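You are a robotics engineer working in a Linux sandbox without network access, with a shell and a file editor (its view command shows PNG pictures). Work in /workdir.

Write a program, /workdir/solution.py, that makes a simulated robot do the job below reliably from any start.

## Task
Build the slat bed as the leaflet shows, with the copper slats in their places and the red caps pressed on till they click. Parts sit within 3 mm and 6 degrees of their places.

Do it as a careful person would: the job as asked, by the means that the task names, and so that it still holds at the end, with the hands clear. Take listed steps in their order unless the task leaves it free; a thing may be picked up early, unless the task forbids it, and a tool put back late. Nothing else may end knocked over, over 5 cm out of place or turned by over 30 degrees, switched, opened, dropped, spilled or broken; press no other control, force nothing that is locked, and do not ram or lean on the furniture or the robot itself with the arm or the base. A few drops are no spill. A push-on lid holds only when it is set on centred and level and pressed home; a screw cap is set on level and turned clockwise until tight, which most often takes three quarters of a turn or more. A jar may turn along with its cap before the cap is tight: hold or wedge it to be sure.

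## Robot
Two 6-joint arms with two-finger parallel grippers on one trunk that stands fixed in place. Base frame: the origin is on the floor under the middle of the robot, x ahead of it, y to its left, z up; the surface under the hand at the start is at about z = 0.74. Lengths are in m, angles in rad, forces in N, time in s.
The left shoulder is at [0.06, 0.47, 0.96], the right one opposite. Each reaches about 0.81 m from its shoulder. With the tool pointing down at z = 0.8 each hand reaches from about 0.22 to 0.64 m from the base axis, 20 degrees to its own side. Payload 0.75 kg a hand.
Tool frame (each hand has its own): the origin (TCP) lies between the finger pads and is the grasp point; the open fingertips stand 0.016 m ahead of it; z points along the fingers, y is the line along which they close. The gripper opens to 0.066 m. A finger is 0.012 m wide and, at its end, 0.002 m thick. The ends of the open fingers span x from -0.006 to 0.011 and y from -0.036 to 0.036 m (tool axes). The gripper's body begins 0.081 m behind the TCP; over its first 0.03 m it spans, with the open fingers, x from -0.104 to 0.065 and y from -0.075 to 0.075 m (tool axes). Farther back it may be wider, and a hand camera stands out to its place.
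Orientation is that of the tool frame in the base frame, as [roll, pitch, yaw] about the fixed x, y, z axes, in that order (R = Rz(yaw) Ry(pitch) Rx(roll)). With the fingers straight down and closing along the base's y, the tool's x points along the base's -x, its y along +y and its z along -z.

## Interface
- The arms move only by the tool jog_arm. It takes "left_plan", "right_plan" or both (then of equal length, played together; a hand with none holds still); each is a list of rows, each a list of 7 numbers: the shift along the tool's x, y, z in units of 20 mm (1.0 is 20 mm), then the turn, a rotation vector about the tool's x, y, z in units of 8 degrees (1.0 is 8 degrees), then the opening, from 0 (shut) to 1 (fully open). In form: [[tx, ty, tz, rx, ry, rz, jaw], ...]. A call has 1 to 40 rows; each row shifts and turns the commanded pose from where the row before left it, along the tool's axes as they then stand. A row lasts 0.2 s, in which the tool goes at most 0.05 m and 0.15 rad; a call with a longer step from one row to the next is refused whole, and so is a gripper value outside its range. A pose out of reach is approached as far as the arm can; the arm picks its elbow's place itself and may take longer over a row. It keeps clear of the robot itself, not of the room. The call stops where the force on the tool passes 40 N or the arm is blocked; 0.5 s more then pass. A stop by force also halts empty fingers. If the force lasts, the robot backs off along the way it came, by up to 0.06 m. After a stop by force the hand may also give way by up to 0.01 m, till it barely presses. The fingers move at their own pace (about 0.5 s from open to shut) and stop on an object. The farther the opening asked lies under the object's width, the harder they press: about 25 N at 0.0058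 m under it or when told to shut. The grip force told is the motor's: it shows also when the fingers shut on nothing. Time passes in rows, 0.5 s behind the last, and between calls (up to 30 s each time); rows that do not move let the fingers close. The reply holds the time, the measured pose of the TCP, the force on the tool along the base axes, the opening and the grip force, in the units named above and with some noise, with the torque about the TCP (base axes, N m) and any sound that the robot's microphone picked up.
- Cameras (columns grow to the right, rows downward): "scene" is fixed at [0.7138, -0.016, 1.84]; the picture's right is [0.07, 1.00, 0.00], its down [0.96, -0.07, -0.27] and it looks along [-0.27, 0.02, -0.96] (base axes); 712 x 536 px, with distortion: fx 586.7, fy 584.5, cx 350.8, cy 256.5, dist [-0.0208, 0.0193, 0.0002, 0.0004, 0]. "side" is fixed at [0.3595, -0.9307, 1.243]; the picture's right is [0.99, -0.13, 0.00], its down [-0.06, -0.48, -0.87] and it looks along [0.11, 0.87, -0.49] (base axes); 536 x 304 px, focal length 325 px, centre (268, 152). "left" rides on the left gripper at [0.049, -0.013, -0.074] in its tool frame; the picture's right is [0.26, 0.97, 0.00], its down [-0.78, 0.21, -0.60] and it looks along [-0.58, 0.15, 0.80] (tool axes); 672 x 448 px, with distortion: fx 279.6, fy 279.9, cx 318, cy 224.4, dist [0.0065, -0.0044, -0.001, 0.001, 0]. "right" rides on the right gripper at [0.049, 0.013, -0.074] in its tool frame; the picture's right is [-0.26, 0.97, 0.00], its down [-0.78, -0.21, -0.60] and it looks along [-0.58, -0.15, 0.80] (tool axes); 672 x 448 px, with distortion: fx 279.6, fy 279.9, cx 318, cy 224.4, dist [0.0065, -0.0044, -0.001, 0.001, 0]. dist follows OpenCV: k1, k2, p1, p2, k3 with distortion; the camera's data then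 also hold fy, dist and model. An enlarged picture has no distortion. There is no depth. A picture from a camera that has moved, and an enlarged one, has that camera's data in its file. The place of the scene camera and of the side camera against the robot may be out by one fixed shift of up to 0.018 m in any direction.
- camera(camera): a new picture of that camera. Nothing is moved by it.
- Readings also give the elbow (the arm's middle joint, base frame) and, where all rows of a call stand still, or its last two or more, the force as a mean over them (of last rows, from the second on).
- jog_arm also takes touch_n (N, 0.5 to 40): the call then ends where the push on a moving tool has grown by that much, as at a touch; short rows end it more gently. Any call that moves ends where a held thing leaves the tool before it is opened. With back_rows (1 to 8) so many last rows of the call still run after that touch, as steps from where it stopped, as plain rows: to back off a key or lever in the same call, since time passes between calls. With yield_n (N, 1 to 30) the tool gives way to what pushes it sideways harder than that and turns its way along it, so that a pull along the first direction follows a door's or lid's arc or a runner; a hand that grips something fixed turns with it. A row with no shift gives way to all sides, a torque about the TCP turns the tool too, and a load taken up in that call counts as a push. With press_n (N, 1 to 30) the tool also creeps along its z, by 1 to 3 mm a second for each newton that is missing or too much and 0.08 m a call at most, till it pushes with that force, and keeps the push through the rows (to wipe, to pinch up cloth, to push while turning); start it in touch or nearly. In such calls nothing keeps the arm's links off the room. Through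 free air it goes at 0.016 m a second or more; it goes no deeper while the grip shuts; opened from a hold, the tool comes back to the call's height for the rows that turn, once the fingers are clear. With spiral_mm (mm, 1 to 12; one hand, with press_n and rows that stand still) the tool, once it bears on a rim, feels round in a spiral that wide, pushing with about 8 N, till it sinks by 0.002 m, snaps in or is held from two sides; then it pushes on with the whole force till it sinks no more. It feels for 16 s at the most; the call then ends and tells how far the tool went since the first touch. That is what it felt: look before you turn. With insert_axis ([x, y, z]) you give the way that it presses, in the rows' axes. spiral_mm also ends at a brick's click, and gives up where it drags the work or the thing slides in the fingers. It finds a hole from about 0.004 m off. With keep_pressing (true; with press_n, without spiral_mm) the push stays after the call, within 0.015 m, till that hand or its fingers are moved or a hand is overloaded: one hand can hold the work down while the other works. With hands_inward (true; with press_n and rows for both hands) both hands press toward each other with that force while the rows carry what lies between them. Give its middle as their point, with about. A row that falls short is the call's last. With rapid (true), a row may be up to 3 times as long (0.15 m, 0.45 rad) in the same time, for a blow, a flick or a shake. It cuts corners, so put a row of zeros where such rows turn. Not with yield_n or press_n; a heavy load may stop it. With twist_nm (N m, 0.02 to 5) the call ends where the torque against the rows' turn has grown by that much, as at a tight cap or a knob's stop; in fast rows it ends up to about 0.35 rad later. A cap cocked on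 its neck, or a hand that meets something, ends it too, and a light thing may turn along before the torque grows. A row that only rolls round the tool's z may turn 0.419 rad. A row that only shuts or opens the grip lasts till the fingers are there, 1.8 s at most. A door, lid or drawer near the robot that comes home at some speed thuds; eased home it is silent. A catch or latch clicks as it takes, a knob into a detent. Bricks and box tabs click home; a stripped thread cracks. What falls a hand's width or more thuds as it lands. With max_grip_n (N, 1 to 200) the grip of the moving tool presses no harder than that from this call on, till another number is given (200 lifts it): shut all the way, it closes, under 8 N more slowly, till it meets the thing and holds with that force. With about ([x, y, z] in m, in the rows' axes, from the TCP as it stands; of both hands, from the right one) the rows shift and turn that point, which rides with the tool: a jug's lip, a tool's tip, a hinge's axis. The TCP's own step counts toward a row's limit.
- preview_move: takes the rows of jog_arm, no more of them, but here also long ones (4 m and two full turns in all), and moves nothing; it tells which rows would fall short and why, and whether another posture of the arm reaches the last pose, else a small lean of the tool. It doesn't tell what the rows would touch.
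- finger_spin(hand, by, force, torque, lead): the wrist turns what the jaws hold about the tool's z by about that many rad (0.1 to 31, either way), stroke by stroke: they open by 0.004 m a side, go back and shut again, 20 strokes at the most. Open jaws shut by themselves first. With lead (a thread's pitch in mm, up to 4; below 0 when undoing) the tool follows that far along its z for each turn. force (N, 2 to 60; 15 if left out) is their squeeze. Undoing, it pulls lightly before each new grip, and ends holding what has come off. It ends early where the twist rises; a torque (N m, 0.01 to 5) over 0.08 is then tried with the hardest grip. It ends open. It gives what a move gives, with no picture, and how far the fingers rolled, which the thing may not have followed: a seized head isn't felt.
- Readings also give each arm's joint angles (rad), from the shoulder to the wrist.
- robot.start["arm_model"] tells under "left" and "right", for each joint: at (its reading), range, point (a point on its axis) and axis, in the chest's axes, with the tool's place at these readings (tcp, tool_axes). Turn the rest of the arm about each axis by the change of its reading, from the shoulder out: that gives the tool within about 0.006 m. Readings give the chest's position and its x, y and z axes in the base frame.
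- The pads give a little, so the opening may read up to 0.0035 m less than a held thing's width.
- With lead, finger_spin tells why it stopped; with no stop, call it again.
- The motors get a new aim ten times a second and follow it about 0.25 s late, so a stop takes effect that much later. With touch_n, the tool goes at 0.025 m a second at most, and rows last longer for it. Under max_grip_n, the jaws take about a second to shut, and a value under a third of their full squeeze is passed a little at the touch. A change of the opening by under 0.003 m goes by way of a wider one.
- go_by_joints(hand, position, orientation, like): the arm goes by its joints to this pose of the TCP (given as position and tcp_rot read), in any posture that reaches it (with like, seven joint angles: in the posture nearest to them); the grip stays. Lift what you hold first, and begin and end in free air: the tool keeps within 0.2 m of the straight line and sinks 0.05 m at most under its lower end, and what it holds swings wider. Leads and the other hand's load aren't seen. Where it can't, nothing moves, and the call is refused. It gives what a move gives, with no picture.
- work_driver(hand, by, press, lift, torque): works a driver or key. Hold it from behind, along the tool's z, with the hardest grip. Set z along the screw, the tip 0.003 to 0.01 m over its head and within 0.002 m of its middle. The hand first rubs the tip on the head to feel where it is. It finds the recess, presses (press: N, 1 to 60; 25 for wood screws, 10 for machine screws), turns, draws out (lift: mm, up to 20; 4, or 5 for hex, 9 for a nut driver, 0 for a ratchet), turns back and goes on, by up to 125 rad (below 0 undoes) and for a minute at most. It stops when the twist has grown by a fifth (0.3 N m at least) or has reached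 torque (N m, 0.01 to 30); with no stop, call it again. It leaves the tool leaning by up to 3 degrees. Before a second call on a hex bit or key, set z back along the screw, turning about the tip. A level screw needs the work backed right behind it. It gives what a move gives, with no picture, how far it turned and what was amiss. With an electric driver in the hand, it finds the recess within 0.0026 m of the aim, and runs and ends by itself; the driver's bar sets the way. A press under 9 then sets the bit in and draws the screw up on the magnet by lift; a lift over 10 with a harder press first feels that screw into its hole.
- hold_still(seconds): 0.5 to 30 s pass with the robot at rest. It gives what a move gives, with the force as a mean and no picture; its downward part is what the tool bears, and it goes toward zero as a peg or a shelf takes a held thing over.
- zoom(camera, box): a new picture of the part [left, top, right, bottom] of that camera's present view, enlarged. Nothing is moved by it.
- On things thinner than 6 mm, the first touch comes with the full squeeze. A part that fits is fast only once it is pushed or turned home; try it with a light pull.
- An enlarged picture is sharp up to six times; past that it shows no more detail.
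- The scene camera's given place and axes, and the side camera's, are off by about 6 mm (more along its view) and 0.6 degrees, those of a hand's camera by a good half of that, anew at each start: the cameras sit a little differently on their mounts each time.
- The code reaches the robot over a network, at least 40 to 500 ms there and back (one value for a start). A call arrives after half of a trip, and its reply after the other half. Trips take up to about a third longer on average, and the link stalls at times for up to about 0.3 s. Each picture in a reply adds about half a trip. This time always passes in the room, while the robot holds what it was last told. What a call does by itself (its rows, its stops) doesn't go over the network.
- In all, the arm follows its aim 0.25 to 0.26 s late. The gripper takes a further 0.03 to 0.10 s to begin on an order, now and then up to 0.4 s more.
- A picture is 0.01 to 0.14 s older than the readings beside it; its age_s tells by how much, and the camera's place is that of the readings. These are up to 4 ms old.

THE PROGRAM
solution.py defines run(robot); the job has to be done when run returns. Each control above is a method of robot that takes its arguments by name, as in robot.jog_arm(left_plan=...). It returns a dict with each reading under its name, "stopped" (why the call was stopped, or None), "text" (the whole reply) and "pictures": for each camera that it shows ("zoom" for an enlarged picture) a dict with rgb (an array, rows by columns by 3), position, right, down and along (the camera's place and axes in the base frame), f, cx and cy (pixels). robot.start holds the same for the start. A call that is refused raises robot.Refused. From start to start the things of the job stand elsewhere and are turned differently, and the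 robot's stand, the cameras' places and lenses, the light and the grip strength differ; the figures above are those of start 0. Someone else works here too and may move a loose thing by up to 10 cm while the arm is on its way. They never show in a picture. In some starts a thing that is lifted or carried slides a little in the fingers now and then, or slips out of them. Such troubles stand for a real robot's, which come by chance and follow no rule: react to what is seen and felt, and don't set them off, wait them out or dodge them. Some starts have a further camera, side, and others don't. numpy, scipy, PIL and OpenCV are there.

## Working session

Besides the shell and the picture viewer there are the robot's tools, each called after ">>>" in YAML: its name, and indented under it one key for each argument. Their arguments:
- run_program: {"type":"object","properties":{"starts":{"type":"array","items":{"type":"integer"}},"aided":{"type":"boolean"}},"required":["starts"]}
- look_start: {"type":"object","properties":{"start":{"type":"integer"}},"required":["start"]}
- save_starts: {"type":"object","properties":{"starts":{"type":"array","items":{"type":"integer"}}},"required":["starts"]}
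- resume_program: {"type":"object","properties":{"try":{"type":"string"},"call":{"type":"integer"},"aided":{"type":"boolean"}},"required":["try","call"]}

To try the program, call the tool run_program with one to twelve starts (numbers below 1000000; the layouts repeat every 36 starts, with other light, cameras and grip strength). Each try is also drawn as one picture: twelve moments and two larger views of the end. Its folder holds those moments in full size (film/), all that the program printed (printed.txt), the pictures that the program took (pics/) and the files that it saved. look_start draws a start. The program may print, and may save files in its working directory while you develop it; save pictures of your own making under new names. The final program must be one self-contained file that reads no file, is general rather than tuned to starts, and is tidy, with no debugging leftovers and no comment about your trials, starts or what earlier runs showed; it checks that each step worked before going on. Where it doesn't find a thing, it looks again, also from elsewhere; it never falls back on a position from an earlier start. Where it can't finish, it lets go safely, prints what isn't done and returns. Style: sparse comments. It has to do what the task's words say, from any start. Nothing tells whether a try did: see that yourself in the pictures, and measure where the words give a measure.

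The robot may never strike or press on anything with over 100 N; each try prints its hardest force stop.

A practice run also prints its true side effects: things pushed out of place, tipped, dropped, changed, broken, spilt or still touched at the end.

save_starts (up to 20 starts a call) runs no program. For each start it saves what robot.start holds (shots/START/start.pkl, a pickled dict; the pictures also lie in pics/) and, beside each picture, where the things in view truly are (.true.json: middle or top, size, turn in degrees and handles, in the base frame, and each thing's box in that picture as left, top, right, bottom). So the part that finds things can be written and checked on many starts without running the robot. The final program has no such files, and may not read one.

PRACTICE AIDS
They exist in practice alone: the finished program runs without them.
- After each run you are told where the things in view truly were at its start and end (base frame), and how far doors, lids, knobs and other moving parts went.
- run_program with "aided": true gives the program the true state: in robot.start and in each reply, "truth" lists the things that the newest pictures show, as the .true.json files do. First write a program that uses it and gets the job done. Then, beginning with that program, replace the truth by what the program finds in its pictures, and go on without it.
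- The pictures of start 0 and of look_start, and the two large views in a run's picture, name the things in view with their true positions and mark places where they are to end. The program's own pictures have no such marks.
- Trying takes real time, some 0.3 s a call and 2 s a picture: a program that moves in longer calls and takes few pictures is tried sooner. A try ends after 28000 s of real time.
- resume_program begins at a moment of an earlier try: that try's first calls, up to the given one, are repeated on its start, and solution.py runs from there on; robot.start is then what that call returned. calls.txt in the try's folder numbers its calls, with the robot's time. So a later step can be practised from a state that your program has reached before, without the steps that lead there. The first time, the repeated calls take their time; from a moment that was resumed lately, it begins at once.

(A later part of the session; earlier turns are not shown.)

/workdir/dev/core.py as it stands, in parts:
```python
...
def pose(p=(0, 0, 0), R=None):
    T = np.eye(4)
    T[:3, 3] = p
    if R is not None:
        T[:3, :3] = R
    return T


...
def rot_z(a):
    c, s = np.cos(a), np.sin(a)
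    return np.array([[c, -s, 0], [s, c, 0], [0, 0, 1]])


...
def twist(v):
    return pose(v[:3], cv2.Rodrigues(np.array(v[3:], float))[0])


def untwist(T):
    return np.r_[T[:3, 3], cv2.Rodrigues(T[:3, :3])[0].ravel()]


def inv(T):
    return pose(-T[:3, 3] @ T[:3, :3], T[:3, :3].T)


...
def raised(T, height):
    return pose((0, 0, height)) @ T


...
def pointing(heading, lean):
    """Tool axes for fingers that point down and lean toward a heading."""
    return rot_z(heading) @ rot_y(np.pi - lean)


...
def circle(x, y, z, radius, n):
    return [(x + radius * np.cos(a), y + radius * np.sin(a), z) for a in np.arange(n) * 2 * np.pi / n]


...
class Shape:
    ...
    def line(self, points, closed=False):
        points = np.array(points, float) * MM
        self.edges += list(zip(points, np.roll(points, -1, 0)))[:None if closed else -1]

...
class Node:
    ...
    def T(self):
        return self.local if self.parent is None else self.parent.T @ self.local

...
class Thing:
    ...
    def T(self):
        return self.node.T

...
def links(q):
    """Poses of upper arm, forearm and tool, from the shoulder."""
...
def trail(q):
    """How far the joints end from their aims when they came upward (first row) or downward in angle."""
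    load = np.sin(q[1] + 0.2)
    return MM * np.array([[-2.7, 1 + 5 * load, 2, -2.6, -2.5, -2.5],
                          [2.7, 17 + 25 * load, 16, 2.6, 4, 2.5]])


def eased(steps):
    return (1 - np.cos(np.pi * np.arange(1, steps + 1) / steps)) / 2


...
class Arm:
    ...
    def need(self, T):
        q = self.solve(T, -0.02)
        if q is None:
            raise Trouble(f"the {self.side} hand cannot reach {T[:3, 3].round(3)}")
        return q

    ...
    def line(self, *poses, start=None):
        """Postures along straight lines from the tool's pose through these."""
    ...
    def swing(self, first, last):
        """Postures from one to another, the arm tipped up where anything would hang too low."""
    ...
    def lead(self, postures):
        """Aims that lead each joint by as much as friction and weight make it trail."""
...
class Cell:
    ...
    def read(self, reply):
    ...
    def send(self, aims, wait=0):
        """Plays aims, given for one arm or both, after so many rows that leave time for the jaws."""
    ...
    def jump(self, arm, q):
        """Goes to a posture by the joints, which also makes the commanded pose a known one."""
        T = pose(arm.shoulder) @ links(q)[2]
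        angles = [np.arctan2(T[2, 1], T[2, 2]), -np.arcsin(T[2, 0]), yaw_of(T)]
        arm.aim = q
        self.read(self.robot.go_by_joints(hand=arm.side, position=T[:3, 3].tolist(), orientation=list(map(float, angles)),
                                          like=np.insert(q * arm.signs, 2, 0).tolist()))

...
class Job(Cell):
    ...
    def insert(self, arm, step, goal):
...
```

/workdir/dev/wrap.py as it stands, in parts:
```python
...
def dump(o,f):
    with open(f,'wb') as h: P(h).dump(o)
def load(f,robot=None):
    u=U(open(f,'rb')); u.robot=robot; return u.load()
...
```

>>> run_program:
  starts: [0,3]

```text
start 0: the program ran to its end; ended at 356 s after 222 calls; force stops 0; side effects: none; picture: runs/015_start0/film.png
truly, at the start (base frame, m): slat frame middle [0.448, -0.006, 0.773], turned -144.0 degrees; slag pan middle [0.537, -0.407, 0.755], turned 0.0 degrees; slat comb middle [0.485, -0.217, 0.768], turned 0.0 degrees; slat comb middle [0.485, -0.247, 0.768], turned 0.0 degrees; steel slat middle [0.477, 0.333, 0.769], turned -1.0 degrees; steel slat middle [0.477, 0.307, 0.769], turned -1.0 degrees; copper slat middle [0.479, 0.437, 0.769], turned -1.0 degrees; steel slat middle [0.476, 0.281, 0.769], turned -1.0 degrees; copper slat middle [0.479, 0.411, 0.769], turned -1.0 degrees; copper slat middle [0.478, 0.385, 0.769], turned -1.0 degrees; steel slat middle [0.476, 0.255, 0.769], turned -1.0 degrees; copper slat middle [0.478, 0.359, 0.769], turned -1.0 degrees; steel slat middle [0.476, 0.229, 0.769], turned -1.0 degrees; steel slat middle [0.475, 0.203, 0.769], turned -1.0 degrees; fence middle [0.485, -0.29, 0.763], turned 0.0 degrees; fence middle [0.485, -0.335, 0.763], turned 0.0 degrees
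truly, at the end (base frame, m): slat frame middle [0.448, -0.006, 0.773], turned -144.0 degrees; slag pan middle [0.537, -0.407, 0.755], turned 0.0 degrees; slat comb middle [0.485, -0.217, 0.768], turned 0.0 degrees; slat comb middle [0.485, -0.247, 0.768], turned 0.0 degrees; steel slat middle [0.477, 0.333, 0.769], turned -1.0 degrees; steel slat middle [0.477, 0.307, 0.769], turned -1.0 degrees; copper slat middle [0.479, 0.437, 0.769], turned -1.0 degrees; steel slat middle [0.476, 0.281, 0.769], turned -1.0 degrees; copper slat middle [0.479, 0.411, 0.769], turned -1.0 degrees; copper slat middle [0.478, 0.385, 0.769], turned -1.0 degrees; steel slat middle [0.476, 0.255, 0.769], turned -1.0 degrees; copper slat middle [0.478, 0.359, 0.769], turned -1.0 degrees; steel slat middle [0.476, 0.229, 0.769], turned -1.0 degrees; steel slat middle [0.475, 0.203, 0.769], turned -1.0 degrees; fence middle [0.485, -0.29, 0.763], turned 0.0 degrees; fence middle [0.485, -0.335, 0.763], turned 0.0 degrees
calls 222 sim 356s real 257s todo 19

start 3: the program ran to its end; ended at 428 s after 222 calls; force stops 0; side effects: none; picture: runs/015_start3/film.png
truly, at the start (base frame, m): slat frame middle [0.482, -0.073, 0.773], turned -174.0 degrees; slag pan middle [0.538, -0.503, 0.755], turned 1.0 degrees; slat comb middle [0.484, -0.313, 0.768], turned 1.0 degrees; slat comb middle [0.485, -0.343, 0.768], turned 1.0 degrees; steel slat middle [0.501, 0.227, 0.769], turned 3.0 degrees; steel slat middle [0.502, 0.201, 0.769], turned 3.0 degrees; copper slat middle [0.495, 0.331, 0.769], turned 3.0 degrees; steel slat middle [0.503, 0.175, 0.769], turned 3.0 degrees; copper slat middle [0.496, 0.305, 0.769], turned 3.0 degrees; copper slat middle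 [0.498, 0.279, 0.769], turned 3.0 degrees; steel slat middle [0.505, 0.149, 0.769], turned 3.0 degrees; copper slat middle [0.499, 0.253, 0.769], turned 3.0 degrees; steel slat middle [0.506, 0.123, 0.769], turned 3.0 degrees; steel slat middle [0.508, 0.097, 0.769], turned 3.0 degrees; fence middle [0.485, -0.386, 0.763], turned 1.0 degrees; fence middle [0.486, -0.431, 0.763], turned 1.0 degrees
truly, at the end (base frame, m): slat frame middle [0.482, -0.073, 0.773], turned -174.0 degrees; slag pan middle [0.538, -0.503, 0.755], turned 1.0 degrees; slat comb middle [0.484, -0.313, 0.768], turned 1.0 degrees; slat comb middle [0.485, -0.343, 0.768], turned 1.0 degrees; steel slat middle [0.501, 0.227, 0.769], turned 3.0 degrees; steel slat middle [0.502, 0.201, 0.769], turned 3.0 degrees; copper slat middle [0.495, 0.331, 0.769], turned 3.0 degrees; steel slat middle [0.503, 0.175, 0.769], turned 3.0 degrees; copper slat middle [0.496, 0.305, 0.769], turned 3.0 degrees; copper slat middle [0.498, 0.279, 0.769], turned 3.0 degrees; steel slat middle [0.505, 0.149, 0.769], turned 3.0 degrees; copper slat middle [0.499, 0.253, 0.769], turned 3.0 degrees; steel slat middle [0.506, 0.123, 0.769], turned 3.0 degrees; steel slat middle [0.508, 0.097, 0.769], turned 3.0 degrees; fence middle [0.485, -0.386, 0.763], turned 1.0 degrees; fence middle [0.486, -0.431, 0.763], turned 1.0 degrees
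calls 222 sim 427s real 290s todo 19
```

```bash
cd /workdir; cat > dev/t20.py <<'EOF'
import sys,pickle; sys.path.insert(0,'/workdir/dev')
from core import *
np.set_printoptions(suppress=True,linewidth=220,precision=1)
def err(q,g):
    A,B=links(q)[2],links(g)[2]; d=rot_z(-g[0])@(A-B)[:3,3]; w=rot_z(-g[0])@B[:3,:3]@untwist(inv(B)@A)[3:]
    return np.r_[d,w]*1e3
for run in sys.argv[1:]:
    out=pickle.load(open(run+'/x1.pkl','rb'))
    for key in dict.fromkeys(o[:3] for o in out):
        oo=[o for o in out if o[:3]==key]
        for i in (0,1):
            E=np.array([o[6][-1][i] for o in oo]); X=np.array([err(o[4][i]+o[6][-1][i],o[5][i]) for o in oo]); S=np.array([err(o[4][i]+o[6][-1][i],o[4][i]+o[6][0][i]) for o in oo])
            print(key,'LR'[i],'e',E.mean(0)*1e3,'sd',E.std(0)*1e3,'X',X.mean(0)[:3],'sd',X.std(0),'settle',np.sqrt((S**2).mean(0))[:3])
    for o in out[:2]+out[14:16]+out[42:44]: print(o[:4],*[r[1]*1e3 for r in o[6]])
    print([ (o[5][1]*1e3).round() for o in out[::21]])
EOF
python3 dev/t20.py runs/015_start0 runs/015_start3
```

```text
(0.42, 0, 'pre') L e [ 0.3  1.   5.1 -4.2 -1.2  1.6] sd [1.6 1.  2.6 2.7 2.5 1.7] X [0.2 1.  0.3] sd [0.4 0.7 0.6 2.3 1.1 1.6] settle [0.4 0.2 0.5]
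(0.42, 0, 'pre') R e [-0.6  5.1  1.3 -1.7  3.7 -2.8] sd [1.  1.9 1.8 1.8 1.  2.7] X [ 0.2  1.  -0.4] sd [0.4 0.5 0.5 1.6 0.8 1.8] settle [0.3 0.  0.2]
(0.42, 0, 'plain') L e [ 0.9  3.3 -1.2 -1.6  4.7  3.9] sd [0.5 1.6 2.2 1.2 2.7 3. ] X [1.  1.7 1. ] sd [0.3 0.3 0.8 1.  1.  2.8] settle [0.2 0.  0.4]
(0.42, 0, 'plain') R e [ 0.3  3.4  1.  -0.   4.1 -0.1] sd [0.9 2.2 3.4 2.  4.5 0.5] X [0.4 1.7 0.4] sd [0.4 0.1 0.4 1.7 3.4 2.1] settle [0.5 0.  0.8]
(0.42, 0, 'fast') L e [-1.   1.8  1.  -2.7  2.8  0.6] sd [2.3 1.2 3.7 1.9 4.2 2.8] X [0.8 0.7 1. ] sd [0.5 0.8 0.6 1.6 1.6 2.2] settle [0.5 0.5 0.6]
(0.42, 0, 'fast') R e [ 2.7  5.1 -4.  -1.2 10.4  2.8] sd [2.  1.9 2.3 0.9 2.4 3.3] X [0.7 2.5 0.9] sd [0.5 0.7 0.7 0.8 0.7 1.3] settle [0.7 0.4 1.1]
(0.53, 10, 'pre') L e [ 0.6  4.9 -2.3 -3.1  8.7  9.5] sd [1.4 1.4 2.3 3.1 2.8 4.2] X [0.3 1.7 1. ] sd [0.2 0.6 0.5 2.4 1.6 2.1] settle [0.3 0.3 0.9]
(0.53, 10, 'pre') R e [ 0.9  5.1 -0.2 -2.3  7.9  7.8] sd [0.9 2.8 5.4 1.6 5.8 2.3] X [-0.2  2.   0.3] sd [0.6 0.3 0.6 1.3 2.9 1.5] settle [0.6 0.  0.9]
(0.53, 10, 'plain') L e [0.4 4.2 1.4 1.7 5.7 4.9] sd [0.5 1.6 4.4 1.1 4.  2.4] X [-0.1  2.4  0.4] sd [0.6 0.2 0.8 0.6 1.8 1.8] settle [0.3 0.  0.7]
(0.53, 10, 'plain') R e [ 2.4  4.3 -0.5 -0.1  8.4  5.2] sd [0.9 1.4 3.5 1.2 3.5 1.9] X [-0.2  3.1  0.8] sd [0.4 0.4 0.5 1.1 2.  1.7] settle [0.5 0.4 0.8]
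(0.53, 10, 'fast') L e [ 1.6  2.6  6.1 -2.7  2.1  7.9] sd [1.8 1.6 3.4 2.5 3.7 2.7] X [-0.8  2.3 -0.2] sd [0.6 0.7 0.7 1.9 2.2 0.7] settle [0.4 0.1 0.8]
(0.53, 10, 'fast') R e [ 4.9  2.8  3.8 -4.6  6.7  9.1] sd [1.9 3.3 7.4 2.9 5.1 3.1] X [-1.   3.7  0.3] sd [1.1 0.6 0.5 2.2 1.4 1. ] settle [0.3 0.1 1. ]
(0.575, 0, 'pre') L e [ 0.9  6.5 10.2  0.3  2.1  0.8] sd [0.5 3.4 6.8 2.4 5.2 1.6] X [-1.6  2.6 -3. ] sd [0.6 0.5 0.9 2.3 3.4 1.4] settle [0.5 0.4 0.8]
(0.575, 0, 'pre') R e [ 2.2  5.6  7.8 -2.2  4.3 -1.6] sd [1.  3.8 8.  2.2 5.5 1.7] X [-1.4  2.9 -1.8] sd [0.9 0.3 1.8 2.2 4.7 2.1] settle [0.3 0.4 0.7]
(0.575, 0, 'plain') L e [1.7 8.3 6.4 0.3 6.  1.4] sd [1.  2.1 4.4 1.6 4.5 1.7] X [-1.6  3.1 -2.9] sd [0.4 0.6 1.1 1.6 2.7 1.4] settle [0.2 0.  0.7]
(0.575, 0, 'plain') R e [ 3.6  4.3  7.5 -0.9  5.1  0.4] sd [ 1.7  5.2 10.3  1.2  7.3  2.5] X [-1.4  3.9 -1. ] sd [0.5 0.8 0.7 1.2 2.3 1.4] settle [0.4 0.  1.1]
(0.575, 0, 'fast') L e [ 3.7  5.   6.9 -0.7  4.3  4.6] sd [2.8 4.8 9.5 0.8 7.1 2.7] X [-1.1  4.1 -1.2] sd [0.4 1.6 1.5 0.8 2.1 2.3] settle [0.5 0.1 1.6]
(0.575, 0, 'fast') R e [ 5.  -0.1 15.1 -1.6  2.3  0.9] sd [ 0.7  6.3 10.1  2.1  5.7  1.5] X [-2.1  4.6 -0.7] sd [0.7 0.3 1.3 2.1 2.1 1.6] settle [0.4 0.5 1.8]
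(0.66, 30, 'pre') L e [ 2.7  6.2  4.9 -7.3  8.2 12.8] sd [1.8 4.4 6.1 3.1 5.1 2.3] X [-1.7  2.9 -2.2] sd [0.5 1.3 1.9 2.3 3.9 2.3] settle [0.4 0.6 0.6]
(0.66, 30, 'pre') R e [ 2.5  8.4 -2.4 -7.6 14.2 11.7] sd [1.6 2.5 3.1 2.1 2.4 1.2] X [-1.3  3.  -1.3] sd [0.3 0.8 0.7 2.  1.8 1.9] settle [0.3 0.  1. ]
(0.66, 30, 'plain') L e [ 1.8  5.1  3.4 -4.6 10.2 10.8] sd [1.7 3.8 5.3 2.9 5.5 3.3] X [-1.6  2.8 -0.9] sd [0.3 1.1 1.  1.8 3.9 3.7] settle [0.3 0.5 0.7]
(0.66, 30, 'plain') R e [ 3.5  8.8 -3.2 -7.6 14.2 11.4] sd [1.6 3.1 5.3 2.7 3.5 3.9] X [-1.2  3.6 -1.3] sd [0.4 0.9 0.8 1.2 2.1 2.2] settle [0.2 0.3 1.1]
(0.66, 30, 'fast') L e [ 1.7  7.8 -0.1 -8.  10.6 11. ] sd [2.4 5.4 4.9 2.7 3.1 4.1] X [-1.1  2.2 -1.5] sd [0.4 1.3 2.1 2.  2.1 1.8] settle [0.3 0.2 1.3]
(0.66, 30, 'fast') R e [ 3.2  7.4 -0.8 -7.6 13.1  8.5] sd [ 1.2  4.1 10.1  1.5  6.2  2.4] X [-1.4  3.4 -1.2] sd [1.  0.7 1.4 0.7 2.4 1.4] settle [0.6 0.2 2.3]
(0.42, 0, 'pre', 0) [ 0.3  3.1  1.7 -4.6  3.2  0.5] [ 0.3  3.1  1.7 -4.6  3.2  0.5] [ 0.3  3.1  1.7 -4.6  3.2  0.5] [ 0.3  3.1  3.7 -4.6  3.2  0.5]
(0.42, 0, 'pre', 1) [-1.7  7.1 -1.3 -4.6  6.2 -4.5] [-1.7  7.1 -1.3 -4.6  4.2 -4.5] [-1.7  7.1 -0.3 -4.6  4.2 -4.5] [-1.7  7.1 -0.3 -4.6  4.2 -4.5]
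(0.42, 0, 'fast', 0) [ 0.3  5.1 -7.3 -0.6 11.2 -2.5] [ 0.3  7.1 -5.3 -0.6 10.2 -2.5] [ 0.3  7.1 -5.3 -0.6 10.2 -2.5] [ 0.3  7.1 -5.3 -0.6 10.2 -2.5]
(0.42, 0, 'fast', 1) [ 0.3  3.1 -3.3 -0.6 10.2 -0.5] [ 0.3  5.1 -3.3 -0.6 10.2 -0.5] [ 0.3  5.1 -1.3 -0.6  8.2 -0.5] [ 0.3  5.1 -1.3 -0.6  8.2 -0.5]
(0.575, 0, 'pre', 0) [ 1.3  7.6  8.2 -4.6  9.1 -2.5] [ 3.3  7.6  7.2 -4.6  9.1 -2.5] [ 3.3  7.6  7.2 -4.6  9.1 -2.5] [ 3.3  7.6  7.2 -4.6  9.1 -2.5]
(0.575, 0, 'pre', 1) [ 1.3 -0.4 15.2  0.4 -2.9 -4.5] [ 1.3 -0.4 17.2  0.4 -4.9 -4.5] [ 1.3 -0.4 19.2  0.4 -4.9 -4.5] [ 1.3 -0.4 19.2  0.4 -4.9 -4.5]
[array([ 350.,  357., 1740.,    0., 1045., -300.]), array([ 329.,  594., 1347.,   64., 1036., -349.]), array([ 350.,  928.,  718.,    0., 1496., -300.]), array([ 298.,  894.,  874.,  224.,  890., -450.])]
(0.42, 0, 'pre') L e [ 0.   3.7  1.1 -2.7  2.1 -0.4] sd [1.2 1.4 3.  1.9 3.9 2.1] X [0.7 1.1 0.2] sd [0.7 0.5 0.4 1.6 3.2 2.2] settle [0.7 0.1 0.8]
(0.42, 0, 'pre') R e [ 0.   5.8 -2.3 -4.2  5.8  0.5] sd [2.9 1.6 5.  2.2 5.4 3.9] X [0.9 0.9 0.2] sd [0.7 0.9 0.8 1.9 2.9 1.8] settle [0.9 0.3 1.3]
(0.42, 0, 'plain') L e [ 1.7  4.3 -2.7 -1.   7.4  4.8] sd [1.9 2.1 2.3 1.  3.9 2.2] X [0.9 2.1 1. ] sd [0.6 0.8 1.  0.9 3.  0.4] settle [0.6 0.3 0.9]
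(0.42, 0, 'plain') R e [-0.8  4.5 -1.3 -1.6  6.1  0.4] sd [1.7 2.9 3.8 1.2 4.1 2.7] X [0.7 1.  0.5] sd [0.8 0.7 0.6 1.  3.5 2.1] settle [0.7 0.  1.1]
(0.42, 0, 'fast') L e [-0.7  3.  -1.  -0.6  7.1 -0.4] sd [1.6 2.6 4.2 2.3 2.9 1. ] X [0.5 1.2 1.1] sd [0.9 0.8 0.9 2.  2.1 2.2] settle [0.5 0.5 1.1]
(0.42, 0, 'fast') R e [-3.   5.  -1.7 -1.5  4.1 -4.1] sd [2.9 2.4 2.2 1.5 2.9 2.7] X [1.2 0.1 0.4] sd [0.4 1.3 0.9 1.3 2.1 2.4] settle [0.8 0.1 1.2]
(0.53, 10, 'pre') L e [ 1.1  4.5 -0.5  0.4  8.3  5.2] sd [1.2 3.1 5.  1.2 4.9 1.6] X [-0.1  2.5  0.7] sd [0.6 0.7 1.1 0.8 2.  1.8] settle [0.4 0.1 1. ]
(0.53, 10, 'pre') R e [ 0.4  3.9 -1.2 -3.3  8.1  6.6] sd [1.4 2.6 4.9 2.4 3.6 3.7] X [0.2 1.5 1.2] sd [0.9 0.6 0.9 1.7 2.3 2.3] settle [0.4 0.7 0.7]
(0.53, 10, 'plain') L e [ 3.8  5.8 -1.9 -1.4 11.1  6.5] sd [1.8 1.7 2.7 2.2 3.7 2.5] X [-0.4  3.7  0.4] sd [0.6 0.9 0.7 1.9 3.6 2.6] settle [0.7 0.4 1.3]
(0.53, 10, 'plain') R e [ 1.4  4.2 -1.2 -0.4  9.7  2.9] sd [1.  1.8 2.4 1.7 2.3 3.5] X [-0.2  2.6  1. ] sd [0.4 0.6 0.7 1.2 2.  2.2] settle [0.6 0.2 1.3]
(0.53, 10, 'fast') L e [ 5.9  3.6  3.1 -2.8  6.4  8.2] sd [ 1.6  6.6 11.9  2.1  8.5  2.1] X [-0.9  4.5  0.1] sd [1.5 0.9 1.1 1.7 2.6 1.8] settle [0.4 0.7 1.2]
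(0.53, 10, 'fast') R e [ 0.8  4.8  1.8 -0.7  5.9  1.2] sd [2.1 5.6 8.8 1.  4.1 2.1] X [-0.4  2.2 -0.1] sd [1.6 1.1 0.5 0.9 1.7 0.8] settle [0.7 0.4 1.6]
(0.575, 0, 'pre') L e [ 2.   6.   5.4 -1.   5.7 -1.4] sd [1.2 3.4 4.1 1.  3.2 1. ] X [-1.1  3.  -1.3] sd [0.8 0.6 1.4 1.  4.5 0.7] settle [0.2 0.2 0.8]
(0.575, 0, 'pre') R e [ 0.9  5.8  6.2 -0.3  2.7 -3.1] sd [ 0.5  5.5 12.8  1.4  8.2  1.4] X [-0.7  2.5 -1.4] sd [0.8 0.3 0.8 1.4 1.5 1. ] settle [0.5 0.  1.1]
(0.575, 0, 'plain') L e [ 3.6  7.   0.5  1.   8.8 -0.1] sd [1.7 5.5 9.3 1.3 5.3 1.9] X [-0.8  4.3 -0.4] sd [0.6 0.8 1.1 1.3 1.3 0.7] settle [0.2 0.2 1. ]
(0.575, 0, 'plain') R e [ 3.3 10.3 -1.4 -0.  10.7 -0.4] sd [ 2.3  3.9 10.9  1.4  7.6  1.6] X [-1.   4.  -1.8] sd [0.8 1.2 1.5 1.4 1.9 0.9] settle [0.3 0.2 1. ]
(0.575, 0, 'fast') L e [ 5.9  6.3 -0.8 -3.2 12.3  1.9] sd [ 1.8  5.5 13.   1.4  8.7  2. ] X [-1.1  4.8  0.4] sd [1.  1.1 1.7 1.4 3.3 0.9] settle [0.5 0.  1.2]
(0.575, 0, 'fast') R e [ 4.6  7.2  1.4 -1.6  7.1  1.1] sd [ 2.5  8.1 12.5  1.2  7.1  2.1] X [-0.7  4.4 -0.8] sd [0.8 1.4 1.4 1.2 3.3 1.1] settle [0.5 0.3 1.7]
(0.66, 30, 'pre') L e [ 3.9  5.1  3.8 -6.7 10.6 13.7] sd [1.8 2.5 6.8 3.1 3.7 4.4] X [-1.8  3.9 -1.2] sd [1.  1.  1.6 1.2 3.5 1.8] settle [0.5 0.1 1.4]
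(0.66, 30, 'pre') R e [ 2.2  7.5 -2.4 -9.1 11.9 11.7] sd [1.2 3.8 6.7 1.6 5.1 1.8] X [-0.8  2.5 -0.6] sd [0.6 0.6 1.  1.6 3.1 1.3] settle [0.2 0.5 1.2]
(0.66, 30, 'plain') L e [ 4.8  7.4 -2.2 -5.9 13.8 11.5] sd [2.1 3.7 6.  4.2 3.5 4.4] X [-1.2  4.7 -0.6] sd [0.7 1.1 1.2 2.3 2.7 2.9] settle [0.4 0.2 0.8]
(0.66, 30, 'plain') R e [ 0.4  7.6 -4.8 -4.  14.8  5.5] sd [1.8 2.  4.9 0.5 4.1 3.1] X [-0.7  2.1  0.2] sd [0.5 1.1 0.4 1.2 2.2 2.1] settle [0.2 0.1 0.8]
(0.66, 30, 'fast') L e [ 5.4  7.1  1.1 -5.  12.8  9. ] sd [ 1.6 11.3 22.   2.6 10.3  3.5] X [-1.8  5.2 -1.6] sd [2.4 1.  1.3 1.1 2.9 1.7] settle [0.4 0.1 1.3]
(0.66, 30, 'fast') R e [ 1.4  5.6 -3.9 -8.7 15.9  8.7] sd [1.9 4.1 9.1 2.7 3.9 4.1] X [-0.9  2.1  0.9] sd [1.2 1.1 1.3 1.8 2.3 2. ] settle [0.5 0.1 1.7]
(0.42, 0, 'pre', 0) [ 0.3  3.1 -3.3 -2.6  4.2 -2.5] [ 0.3  5.1 -1.3 -2.6  4.2 -2.5] [ 0.3  5.1 -1.3 -2.6  4.2 -2.5] [ 0.3  5.1 -0.3 -2.6  4.2 -2.5]
(0.42, 0, 'pre', 1) [ 3.3  1.1 -1.3 -9.6  3.2  4.5] [ 3.3  3.1  1.7 -4.6  3.2  4.5] [ 3.3  3.1  1.7 -4.6  3.2  4.5] [ 3.3  5.1  3.7 -4.6  3.2  4.5]
(0.42, 0, 'fast', 0) [-8.7  5.1 -3.3 -2.6  3.2 -7.5] [-8.7  7.1 -1.3 -2.6 -0.8 -7.5] [-8.7  7.1 -1.3 -2.6 -0.8 -7.5] [-8.7  7.1 -0.3 -2.6 -0.8 -7.5]
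(0.42, 0, 'fast', 1) [-3.7  7.1 -3.3 -2.6  3.2 -0.5] [-3.7  7.1 -1.3 -0.6  1.2 -0.5] [-3.7  7.1 -1.3 -0.6  1.2 -0.5] [-3.7  7.1 -0.3 -0.6  1.2 -0.5]
(0.575, 0, 'pre', 0) [ 1.3  2.6  7.2 -0.6  0.1 -4.5] [ 1.3  2.6 14.2 -0.6 -2.9 -2.5] [ 1.3  2.6 14.2 -0.6 -2.9 -2.5] [ 1.3  2.6 14.2 -0.6 -2.9 -2.5]
(0.575, 0, 'pre', 1) [  1.3  12.6 -10.8  -0.6  12.1  -4.5] [ 1.3 12.6 -6.8 -0.6 11.1 -2.5] [ 1.3 12.6 -5.8 -0.6 11.1 -2.5] [ 1.3 12.6 -5.8 -0.6 11.1 -2.5]
[array([ 350.,  357., 1740.,    0., 1045., -300.]), array([ 329.,  594., 1347.,   64., 1036., -349.]), array([ 350.,  928.,  718.,    0., 1496., -300.]), array([ 298.,  894.,  874.,  224.,  890., -450.])]
```

```bash
cd /workdir; cat > dev/t21.py <<'EOF'
import sys,pickle; sys.path.insert(0,'/workdir/dev')
from core import *
import matplotlib; 
EOF
python3 -c "import matplotlib" ; cat > dev/plot.py <<'EOF'
import numpy as np, cv2
COL=[(200,0,0),(0,140,0),(0,0,220),(180,0,180),(0,160,200),(90,90,90)]
def plot(out,panels,nc=2,W=620,H=200):
    ims=[]
    for title,series in panels:
        im=np.full((H,W,3),255,'u1'); S=[(np.asarray(s[0]),np.asarray(s[1])) if isinstance(s,tuple) else (np.arange(len(s)),np.asarray(s)) for s in series]
        x0,x1=min(s[0].min() for s in S),max(s[0].max() for s in S); y0,y1=min(s[1].min() for s in S),max(s[1].max() for s in S)
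        fx=lambda x:35+(x-x0)/(x1-x0+1e-9)*(W-45); fy=lambda y:H-15-(y-y0)/(y1-y0+1e-9)*(H-32)
        for lo,hi,ax in((y0,y1,0),(x0,x1,1)):
            st=10**np.floor(np.log10((hi-lo+1e-9)/2.5)); st*=1 if (hi-lo)/st<8 else 2 if (hi-lo)/st<16 else 5
            for v in np.arange(np.ceil(lo/st)*st,hi,st):
                if ax: cv2.line(im,(int(fx(v)),15),(int(fx(v)),H-15),(230,)*3); cv2.putText(im,'%g'%round(v,4),(int(fx(v))-8,H-3),0,.33,0)
                else: cv2.line(im,(35,int(fy(v))),(W,int(fy(v))),(215,)*3); cv2.putText(im,'%g'%round(v,4),(2,int(fy(v))+3),0,.33,0)
        for (x,y),c,s in zip(S,COL*3,series):
            P=np.c_[fx(x),fy(y)].astype(int)
            if not isinstance(s,tuple): cv2.polylines(im,[P],False,c,1,cv2.LINE_AA)
            for p in P: cv2.circle(im,tuple(p.tolist()),2,c,-1)
        cv2.putText(im,title,(40,12),0,.42,0); ims.append(im)
    while len(ims)%nc: ims.append(ims[0]*0+255)
    cv2.imwrite(out,np.vstack([np.hstack(ims[i:i+nc]) for i in range(0,len(ims),nc)]))
EOF
cat > dev/t21.py <<'EOF'
import sys,pickle; sys.path.insert(0,'/workdir/dev')
from core import *; from plot import plot
def err(q,g):
    A,B=links(q)[2],links(g)[2]; d=(A-B)[:3,3]; w=B[:3,:3]@untwist(inv(B)@A)[3:]
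    return np.r_[d,w]*1e3
P=[]
for run in sys.argv[1:]:
    out=pickle.load(open(run+'/x1.pkl','rb'))
    for i in (0,1):
        X=np.array([err(o[4][i]+o[6][-1][i],o[5][i]) for o in out]); P+=[(run+' xyz '+'LR'[i],list(X.T[:3])),('rot',list(X.T[3:]))]
plot('v/a.png',P)
EOF
python3 dev/t21.py runs/015_start0 runs/015_start3
```

```text
Traceback (most recent call last):
  File "<string>", line 1, in <module>
    import matplotlib
ModuleNotFoundError: No module named 'matplotlib'
```

View /workdir/v/a.png

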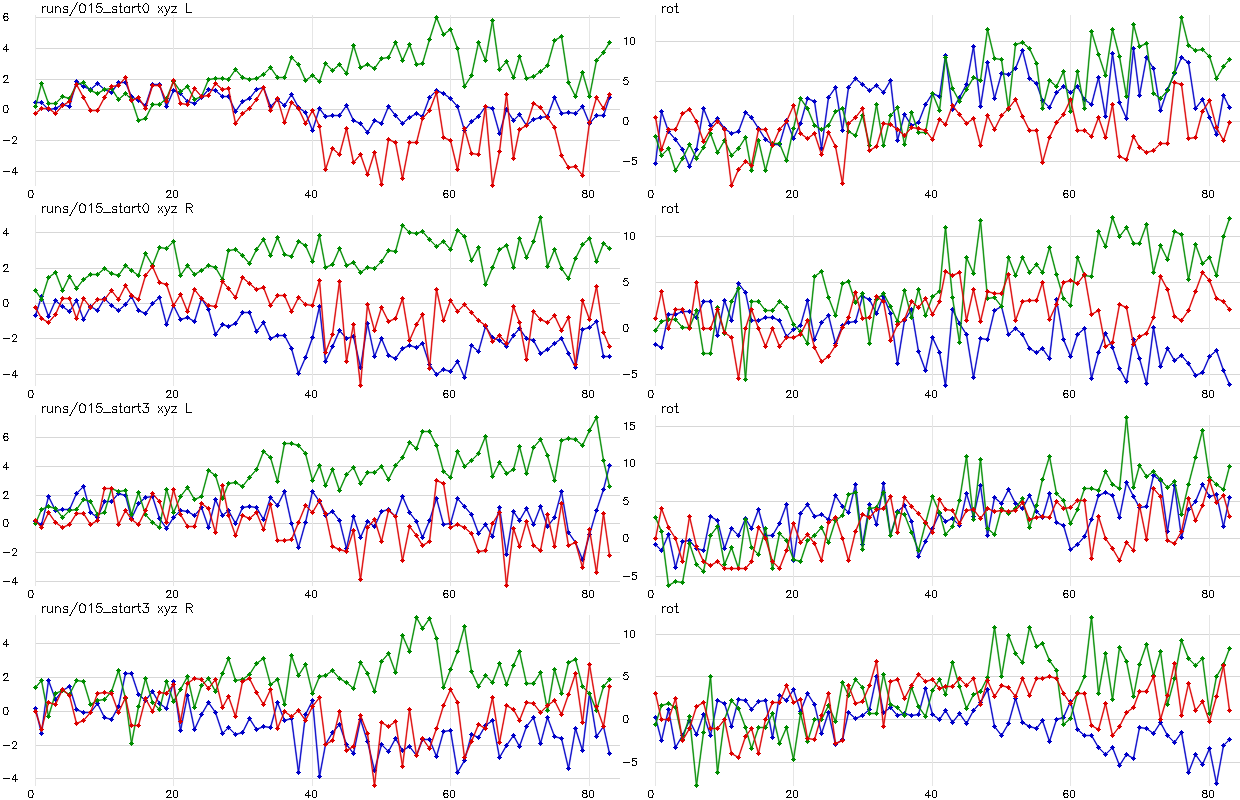

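```bash
cd /workdir; cat > dev/x1.py <<'EOF'
from wrap import *
UNIT=np.repeat([0.02,np.radians(8)],3)
def main(job):
    L,R=job.arms
    for a in job.arms: job.jump(a,a.rest)
    out=[]; cmd={a:links(a.aim)[2] for a in job.arms}
    def rows(a,aims):
        res=[]
        for aim in aims:
            for count in itertools.count(1):
                poses=[links(a.aim+(aim-a.aim)*i/count)[2] for i in range(count+1)]
                steps=np.array([untwist(inv(A)@B) for A,B in zip(poses,poses[1:])])
                if (np.linalg.norm(steps.reshape(-1,2,3),axis=2)<(0.047,0.143)).all(): break
            for T in poses[1:]:
                r=np.round(untwist(inv(cmd[a])@T)/UNIT,2 if a is L else 3); cmd[a]=cmd[a]@twist(r*UNIT); res.append(r.tolist())
            a.aim=aim
        return res
    for a in job.arms: a.rows=functools.partial(rows,a)
    reach,lean=.56,0; G={}
    for a in job.arms:
        b=-0.35*a.outward; G[a]=pose(a.shoulder+(reach*np.cos(b),reach*np.sin(b),-0.09),pointing(b+0.3,np.radians(lean)))
    job.send({a:a.lead(a.swing(a.q,a.need(raised(G[a],.02)))) for a in job.arms})
    for mode in('n6','n14','exp','n2','tiny','half','still','n6'):
          for rep in range(14):
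            aims={}
            if mode in('tiny','half','still'):
                d={'tiny':.001,'half':.02,'still':0}[mode]*(-1)**rep
                job.read(job.robot.jog_arm(**{a.side+'_plan':[[0,0,d,0,0,0,1]]+[[0]*6+[1]]*3 for a in job.arms}))
            else:
              for a in job.arms:
                q1=a.need(G[a]); q0=a.need(raised(G[a],.015)); way=np.where(abs(q1-q0)>.002,np.sign(q1-q0),1)
                lag=np.where(way>0,*trail(q1)); back=np.where(way>0,*trail(q1)[::-1])
                q0=q1-way*np.maximum(abs(q1-q0),(.008,.02,.025,.012,.02,.012))
                S=np.r_[1-.7**np.arange(1,14),1] if mode=='exp' else eased(int(mode[1:]))
                aims[a]=[q0-back]*3+[q0+(q1-q0)*s-lag for s in S]+[q1-lag]*3
              job.send(aims)
            out.append((reach,lean,mode,rep,[a.aim.copy() for a in job.arms],[a.need(G[a]) for a in job.arms],[[(a.q-a.aim) for a in job.arms]]))
    pickle.dump(out,open('x1.pkl','wb')); job.things=[]
    for a in job.arms: del a.rows
EOF
```

```text
(no output)
```

>>> run_program:
  starts: [0]

```text
start 0: the program ran to its end; ended at 312 s after 115 calls; force stops 0; side effects: none; picture: runs/016_start0/film.png
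truly, at the start (base frame, m): slat frame middle [0.448, -0.006, 0.773], turned -144.0 degrees; slag pan middle [0.537, -0.407, 0.755], turned 0.0 degrees; slat comb middle [0.485, -0.217, 0.768], turned 0.0 degrees; slat comb middle [0.485, -0.247, 0.768], turned 0.0 degrees; steel slat middle [0.477, 0.333, 0.769], turned -1.0 degrees; steel slat middle [0.477, 0.307, 0.769], turned -1.0 degrees; copper slat middle [0.479, 0.437, 0.769], turned -1.0 degrees; steel slat middle [0.476, 0.281, 0.769], turned -1.0 degrees; copper slat middle [0.479, 0.411, 0.769], turned -1.0 degrees; copper slat middle [0.478, 0.385, 0.769], turned -1.0 degrees; steel slat middle [0.476, 0.255, 0.769], turned -1.0 degrees; copper slat middle [0.478, 0.359, 0.769], turned -1.0 degrees; steel slat middle [0.476, 0.229, 0.769], turned -1.0 degrees; steel slat middle [0.475, 0.203, 0.769], turned -1.0 degrees; fence middle [0.485, -0.29, 0.763], turned 0.0 degrees; fence middle [0.485, -0.335, 0.763], turned 0.0 degrees
truly, at the end (base frame, m): slat frame middle [0.448, -0.006, 0.773], turned -144.0 degrees; slag pan middle [0.537, -0.407, 0.755], turned 0.0 degrees; slat comb middle [0.485, -0.217, 0.768], turned 0.0 degrees; slat comb middle [0.485, -0.247, 0.768], turned 0.0 degrees; steel slat middle [0.477, 0.333, 0.769], turned -1.0 degrees; steel slat middle [0.477, 0.307, 0.769], turned -1.0 degrees; copper slat middle [0.479, 0.437, 0.769], turned -1.0 degrees; steel slat middle [0.476, 0.281, 0.769], turned -1.0 degrees; copper slat middle [0.479, 0.411, 0.769], turned -1.0 degrees; copper slat middle [0.478, 0.385, 0.769], turned -1.0 degrees; steel slat middle [0.476, 0.255, 0.769], turned -1.0 degrees; copper slat middle [0.478, 0.359, 0.769], turned -1.0 degrees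; steel slat middle [0.476, 0.229, 0.769], turned -1.0 degrees; steel slat middle [0.475, 0.203, 0.769], turned -1.0 degrees; fence middle [0.485, -0.29, 0.763], turned 0.0 degrees; fence middle [0.485, -0.335, 0.763], turned 0.0 degrees
calls 115 sim 312s real 208s todo 19
```

```bash
cd /workdir; python3 dev/t20.py runs/016_start0 | head -14; cat >> dev/t21.py <<'EOF'
for i in (0,1):
    E=np.array([o[6][-1][i] for o in out])*1e3; P+=[('e123',list(E.T[:3])),('e456',list(E.T[3:]))]
plot('v/a.png',P)
EOF
python3 dev/t21.py runs/016_start0
```

```text
(0.56, 0, 'n6') L e [-2.1  7.7  3.6 -3.1  1.  -1.1] sd [1.3 3.5 5.8 2.2 4.6 2.5] X [-0.   0.2 -1.8] sd [0.6 0.7 1.  2.2 3.5 2.4] settle [0. 0. 0.]
(0.56, 0, 'n6') R e [ 0.1  9.1  6.9 -0.5 -1.3 -0.1] sd [ 1.5  5.  11.5  4.   9.1  2.2] X [-0.5  2.  -3.6] sd [0.9 1.1 1.7 4.  3.6 2.3] settle [0. 0. 0.]
(0.56, 0, 'n14') L e [-2.4  9.6  2.8 -3.5  2.3 -1.7] sd [1.2 1.8 3.3 2.2 3.5 2.9] X [-0.3 -0.  -2.6] sd [0.4 0.5 0.9 2.1 2.5 2.2] settle [0. 0. 0.]
(0.56, 0, 'n14') R e [ 0.   8.8  5.1 -1.9 -2.3 -1.9] sd [1.  3.8 8.4 2.7 7.4 1.3] X [ 0.2  1.7 -2.9] sd [0.5 0.6 1.4 2.6 3.1 1.1] settle [0. 0. 0.]
(0.56, 0, 'exp') L e [-2.   9.1  6.3 -4.   0.6 -0.8] sd [1.5 2.4 3.4 2.4 4.6 3.2] X [-0.7  0.1 -3.4] sd [0.5 0.6 0.8 2.4 3.7 2.4] settle [0. 0. 0.]
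(0.56, 0, 'exp') R e [-0.5  5.6 17.8 -0.7 -9.3 -5.1] sd [1.1 1.8 4.4 2.1 3.2 1.4] X [-1.3  1.6 -4.8] sd [0.7 0.5 0.9 2.  2.9 1.9] settle [0. 0. 0.]
(0.56, 0, 'n2') L e [-2.9  7.8  1.7 -2.   3.4 -3.4] sd [2.6 3.8 8.5 1.9 5.7 3.2] X [-0.  -0.  -1.3] sd [0.8 1.3 1.2 1.9 2.4 2.2] settle [0. 0. 0.]
(0.56, 0, 'n2') R e [ 0.7  3.3 18.3  3.3 -8.3 -3.5] sd [0.8 3.7 8.9 2.1 5.4 2.7] X [-1.4  3.1 -3.7] sd [1.  0.4 1.1 2.1 2.1 2.5] settle [0. 0. 0.]
(0.56, 0, 'tiny') L e [-2.  12.2  1.3 -3.2  3.2 -0.8] sd [0.7 1.8 0.4 0.9 0.7 0.7] X [-0.3  0.3 -3.7] sd [0.2 0.5 1.1 0.9 1.6 0.1] settle [0. 0. 0.]
(0.56, 0, 'tiny') R e [ 3.3  7.  12.6  4.4 -4.1  2.5] sd [0.  1.4 0.  0.  0.  0. ] X [-1.2  4.7 -4.1] sd [0.1 0.  0.8 0.  1.4 0. ] settle [0. 0. 0.]
(0.56, 0, 'half') L e [-0.8 15.5  4.  -2.6  1.2  0.4] sd [1.  0.4 1.5 0.  0.7 0.3] X [-0.9  1.  -6.3] sd [0.3 0.6 0.5 0.  1.3 0.9] settle [0. 0. 0.]
(0.56, 0, 'half') R e [ 2.7  9.4 19.3  4.7 -9.1  4.5] sd [0.9 0.6 2.1 0.7 1.9 0. ] X [-2.1  4.5 -7.4] sd [0.3 0.4 0.9 0.7 1.2 1. ] settle [0. 0. 0.]
(0.56, 0, 'still') L e [ 0.3 17.6  1.4 -2.6  1.7  0.5] sd [0. 1. 1. 0. 1. 0.] X [-0.6  1.7 -6.7] sd [0.2 0.  0.4 0.  1.1 0. ] settle [0. 0. 0.]
(0.56, 0, 'still') R e [  1.3  11.3  23.8   6.4 -12.6   2.9] sd [0.  0.  1.  0.  0.9 0.8] X [-2.7  4.  -9.8] sd [0.1 0.  0.3 0.  0.5 0.8] settle [0. 0. 0.]
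```

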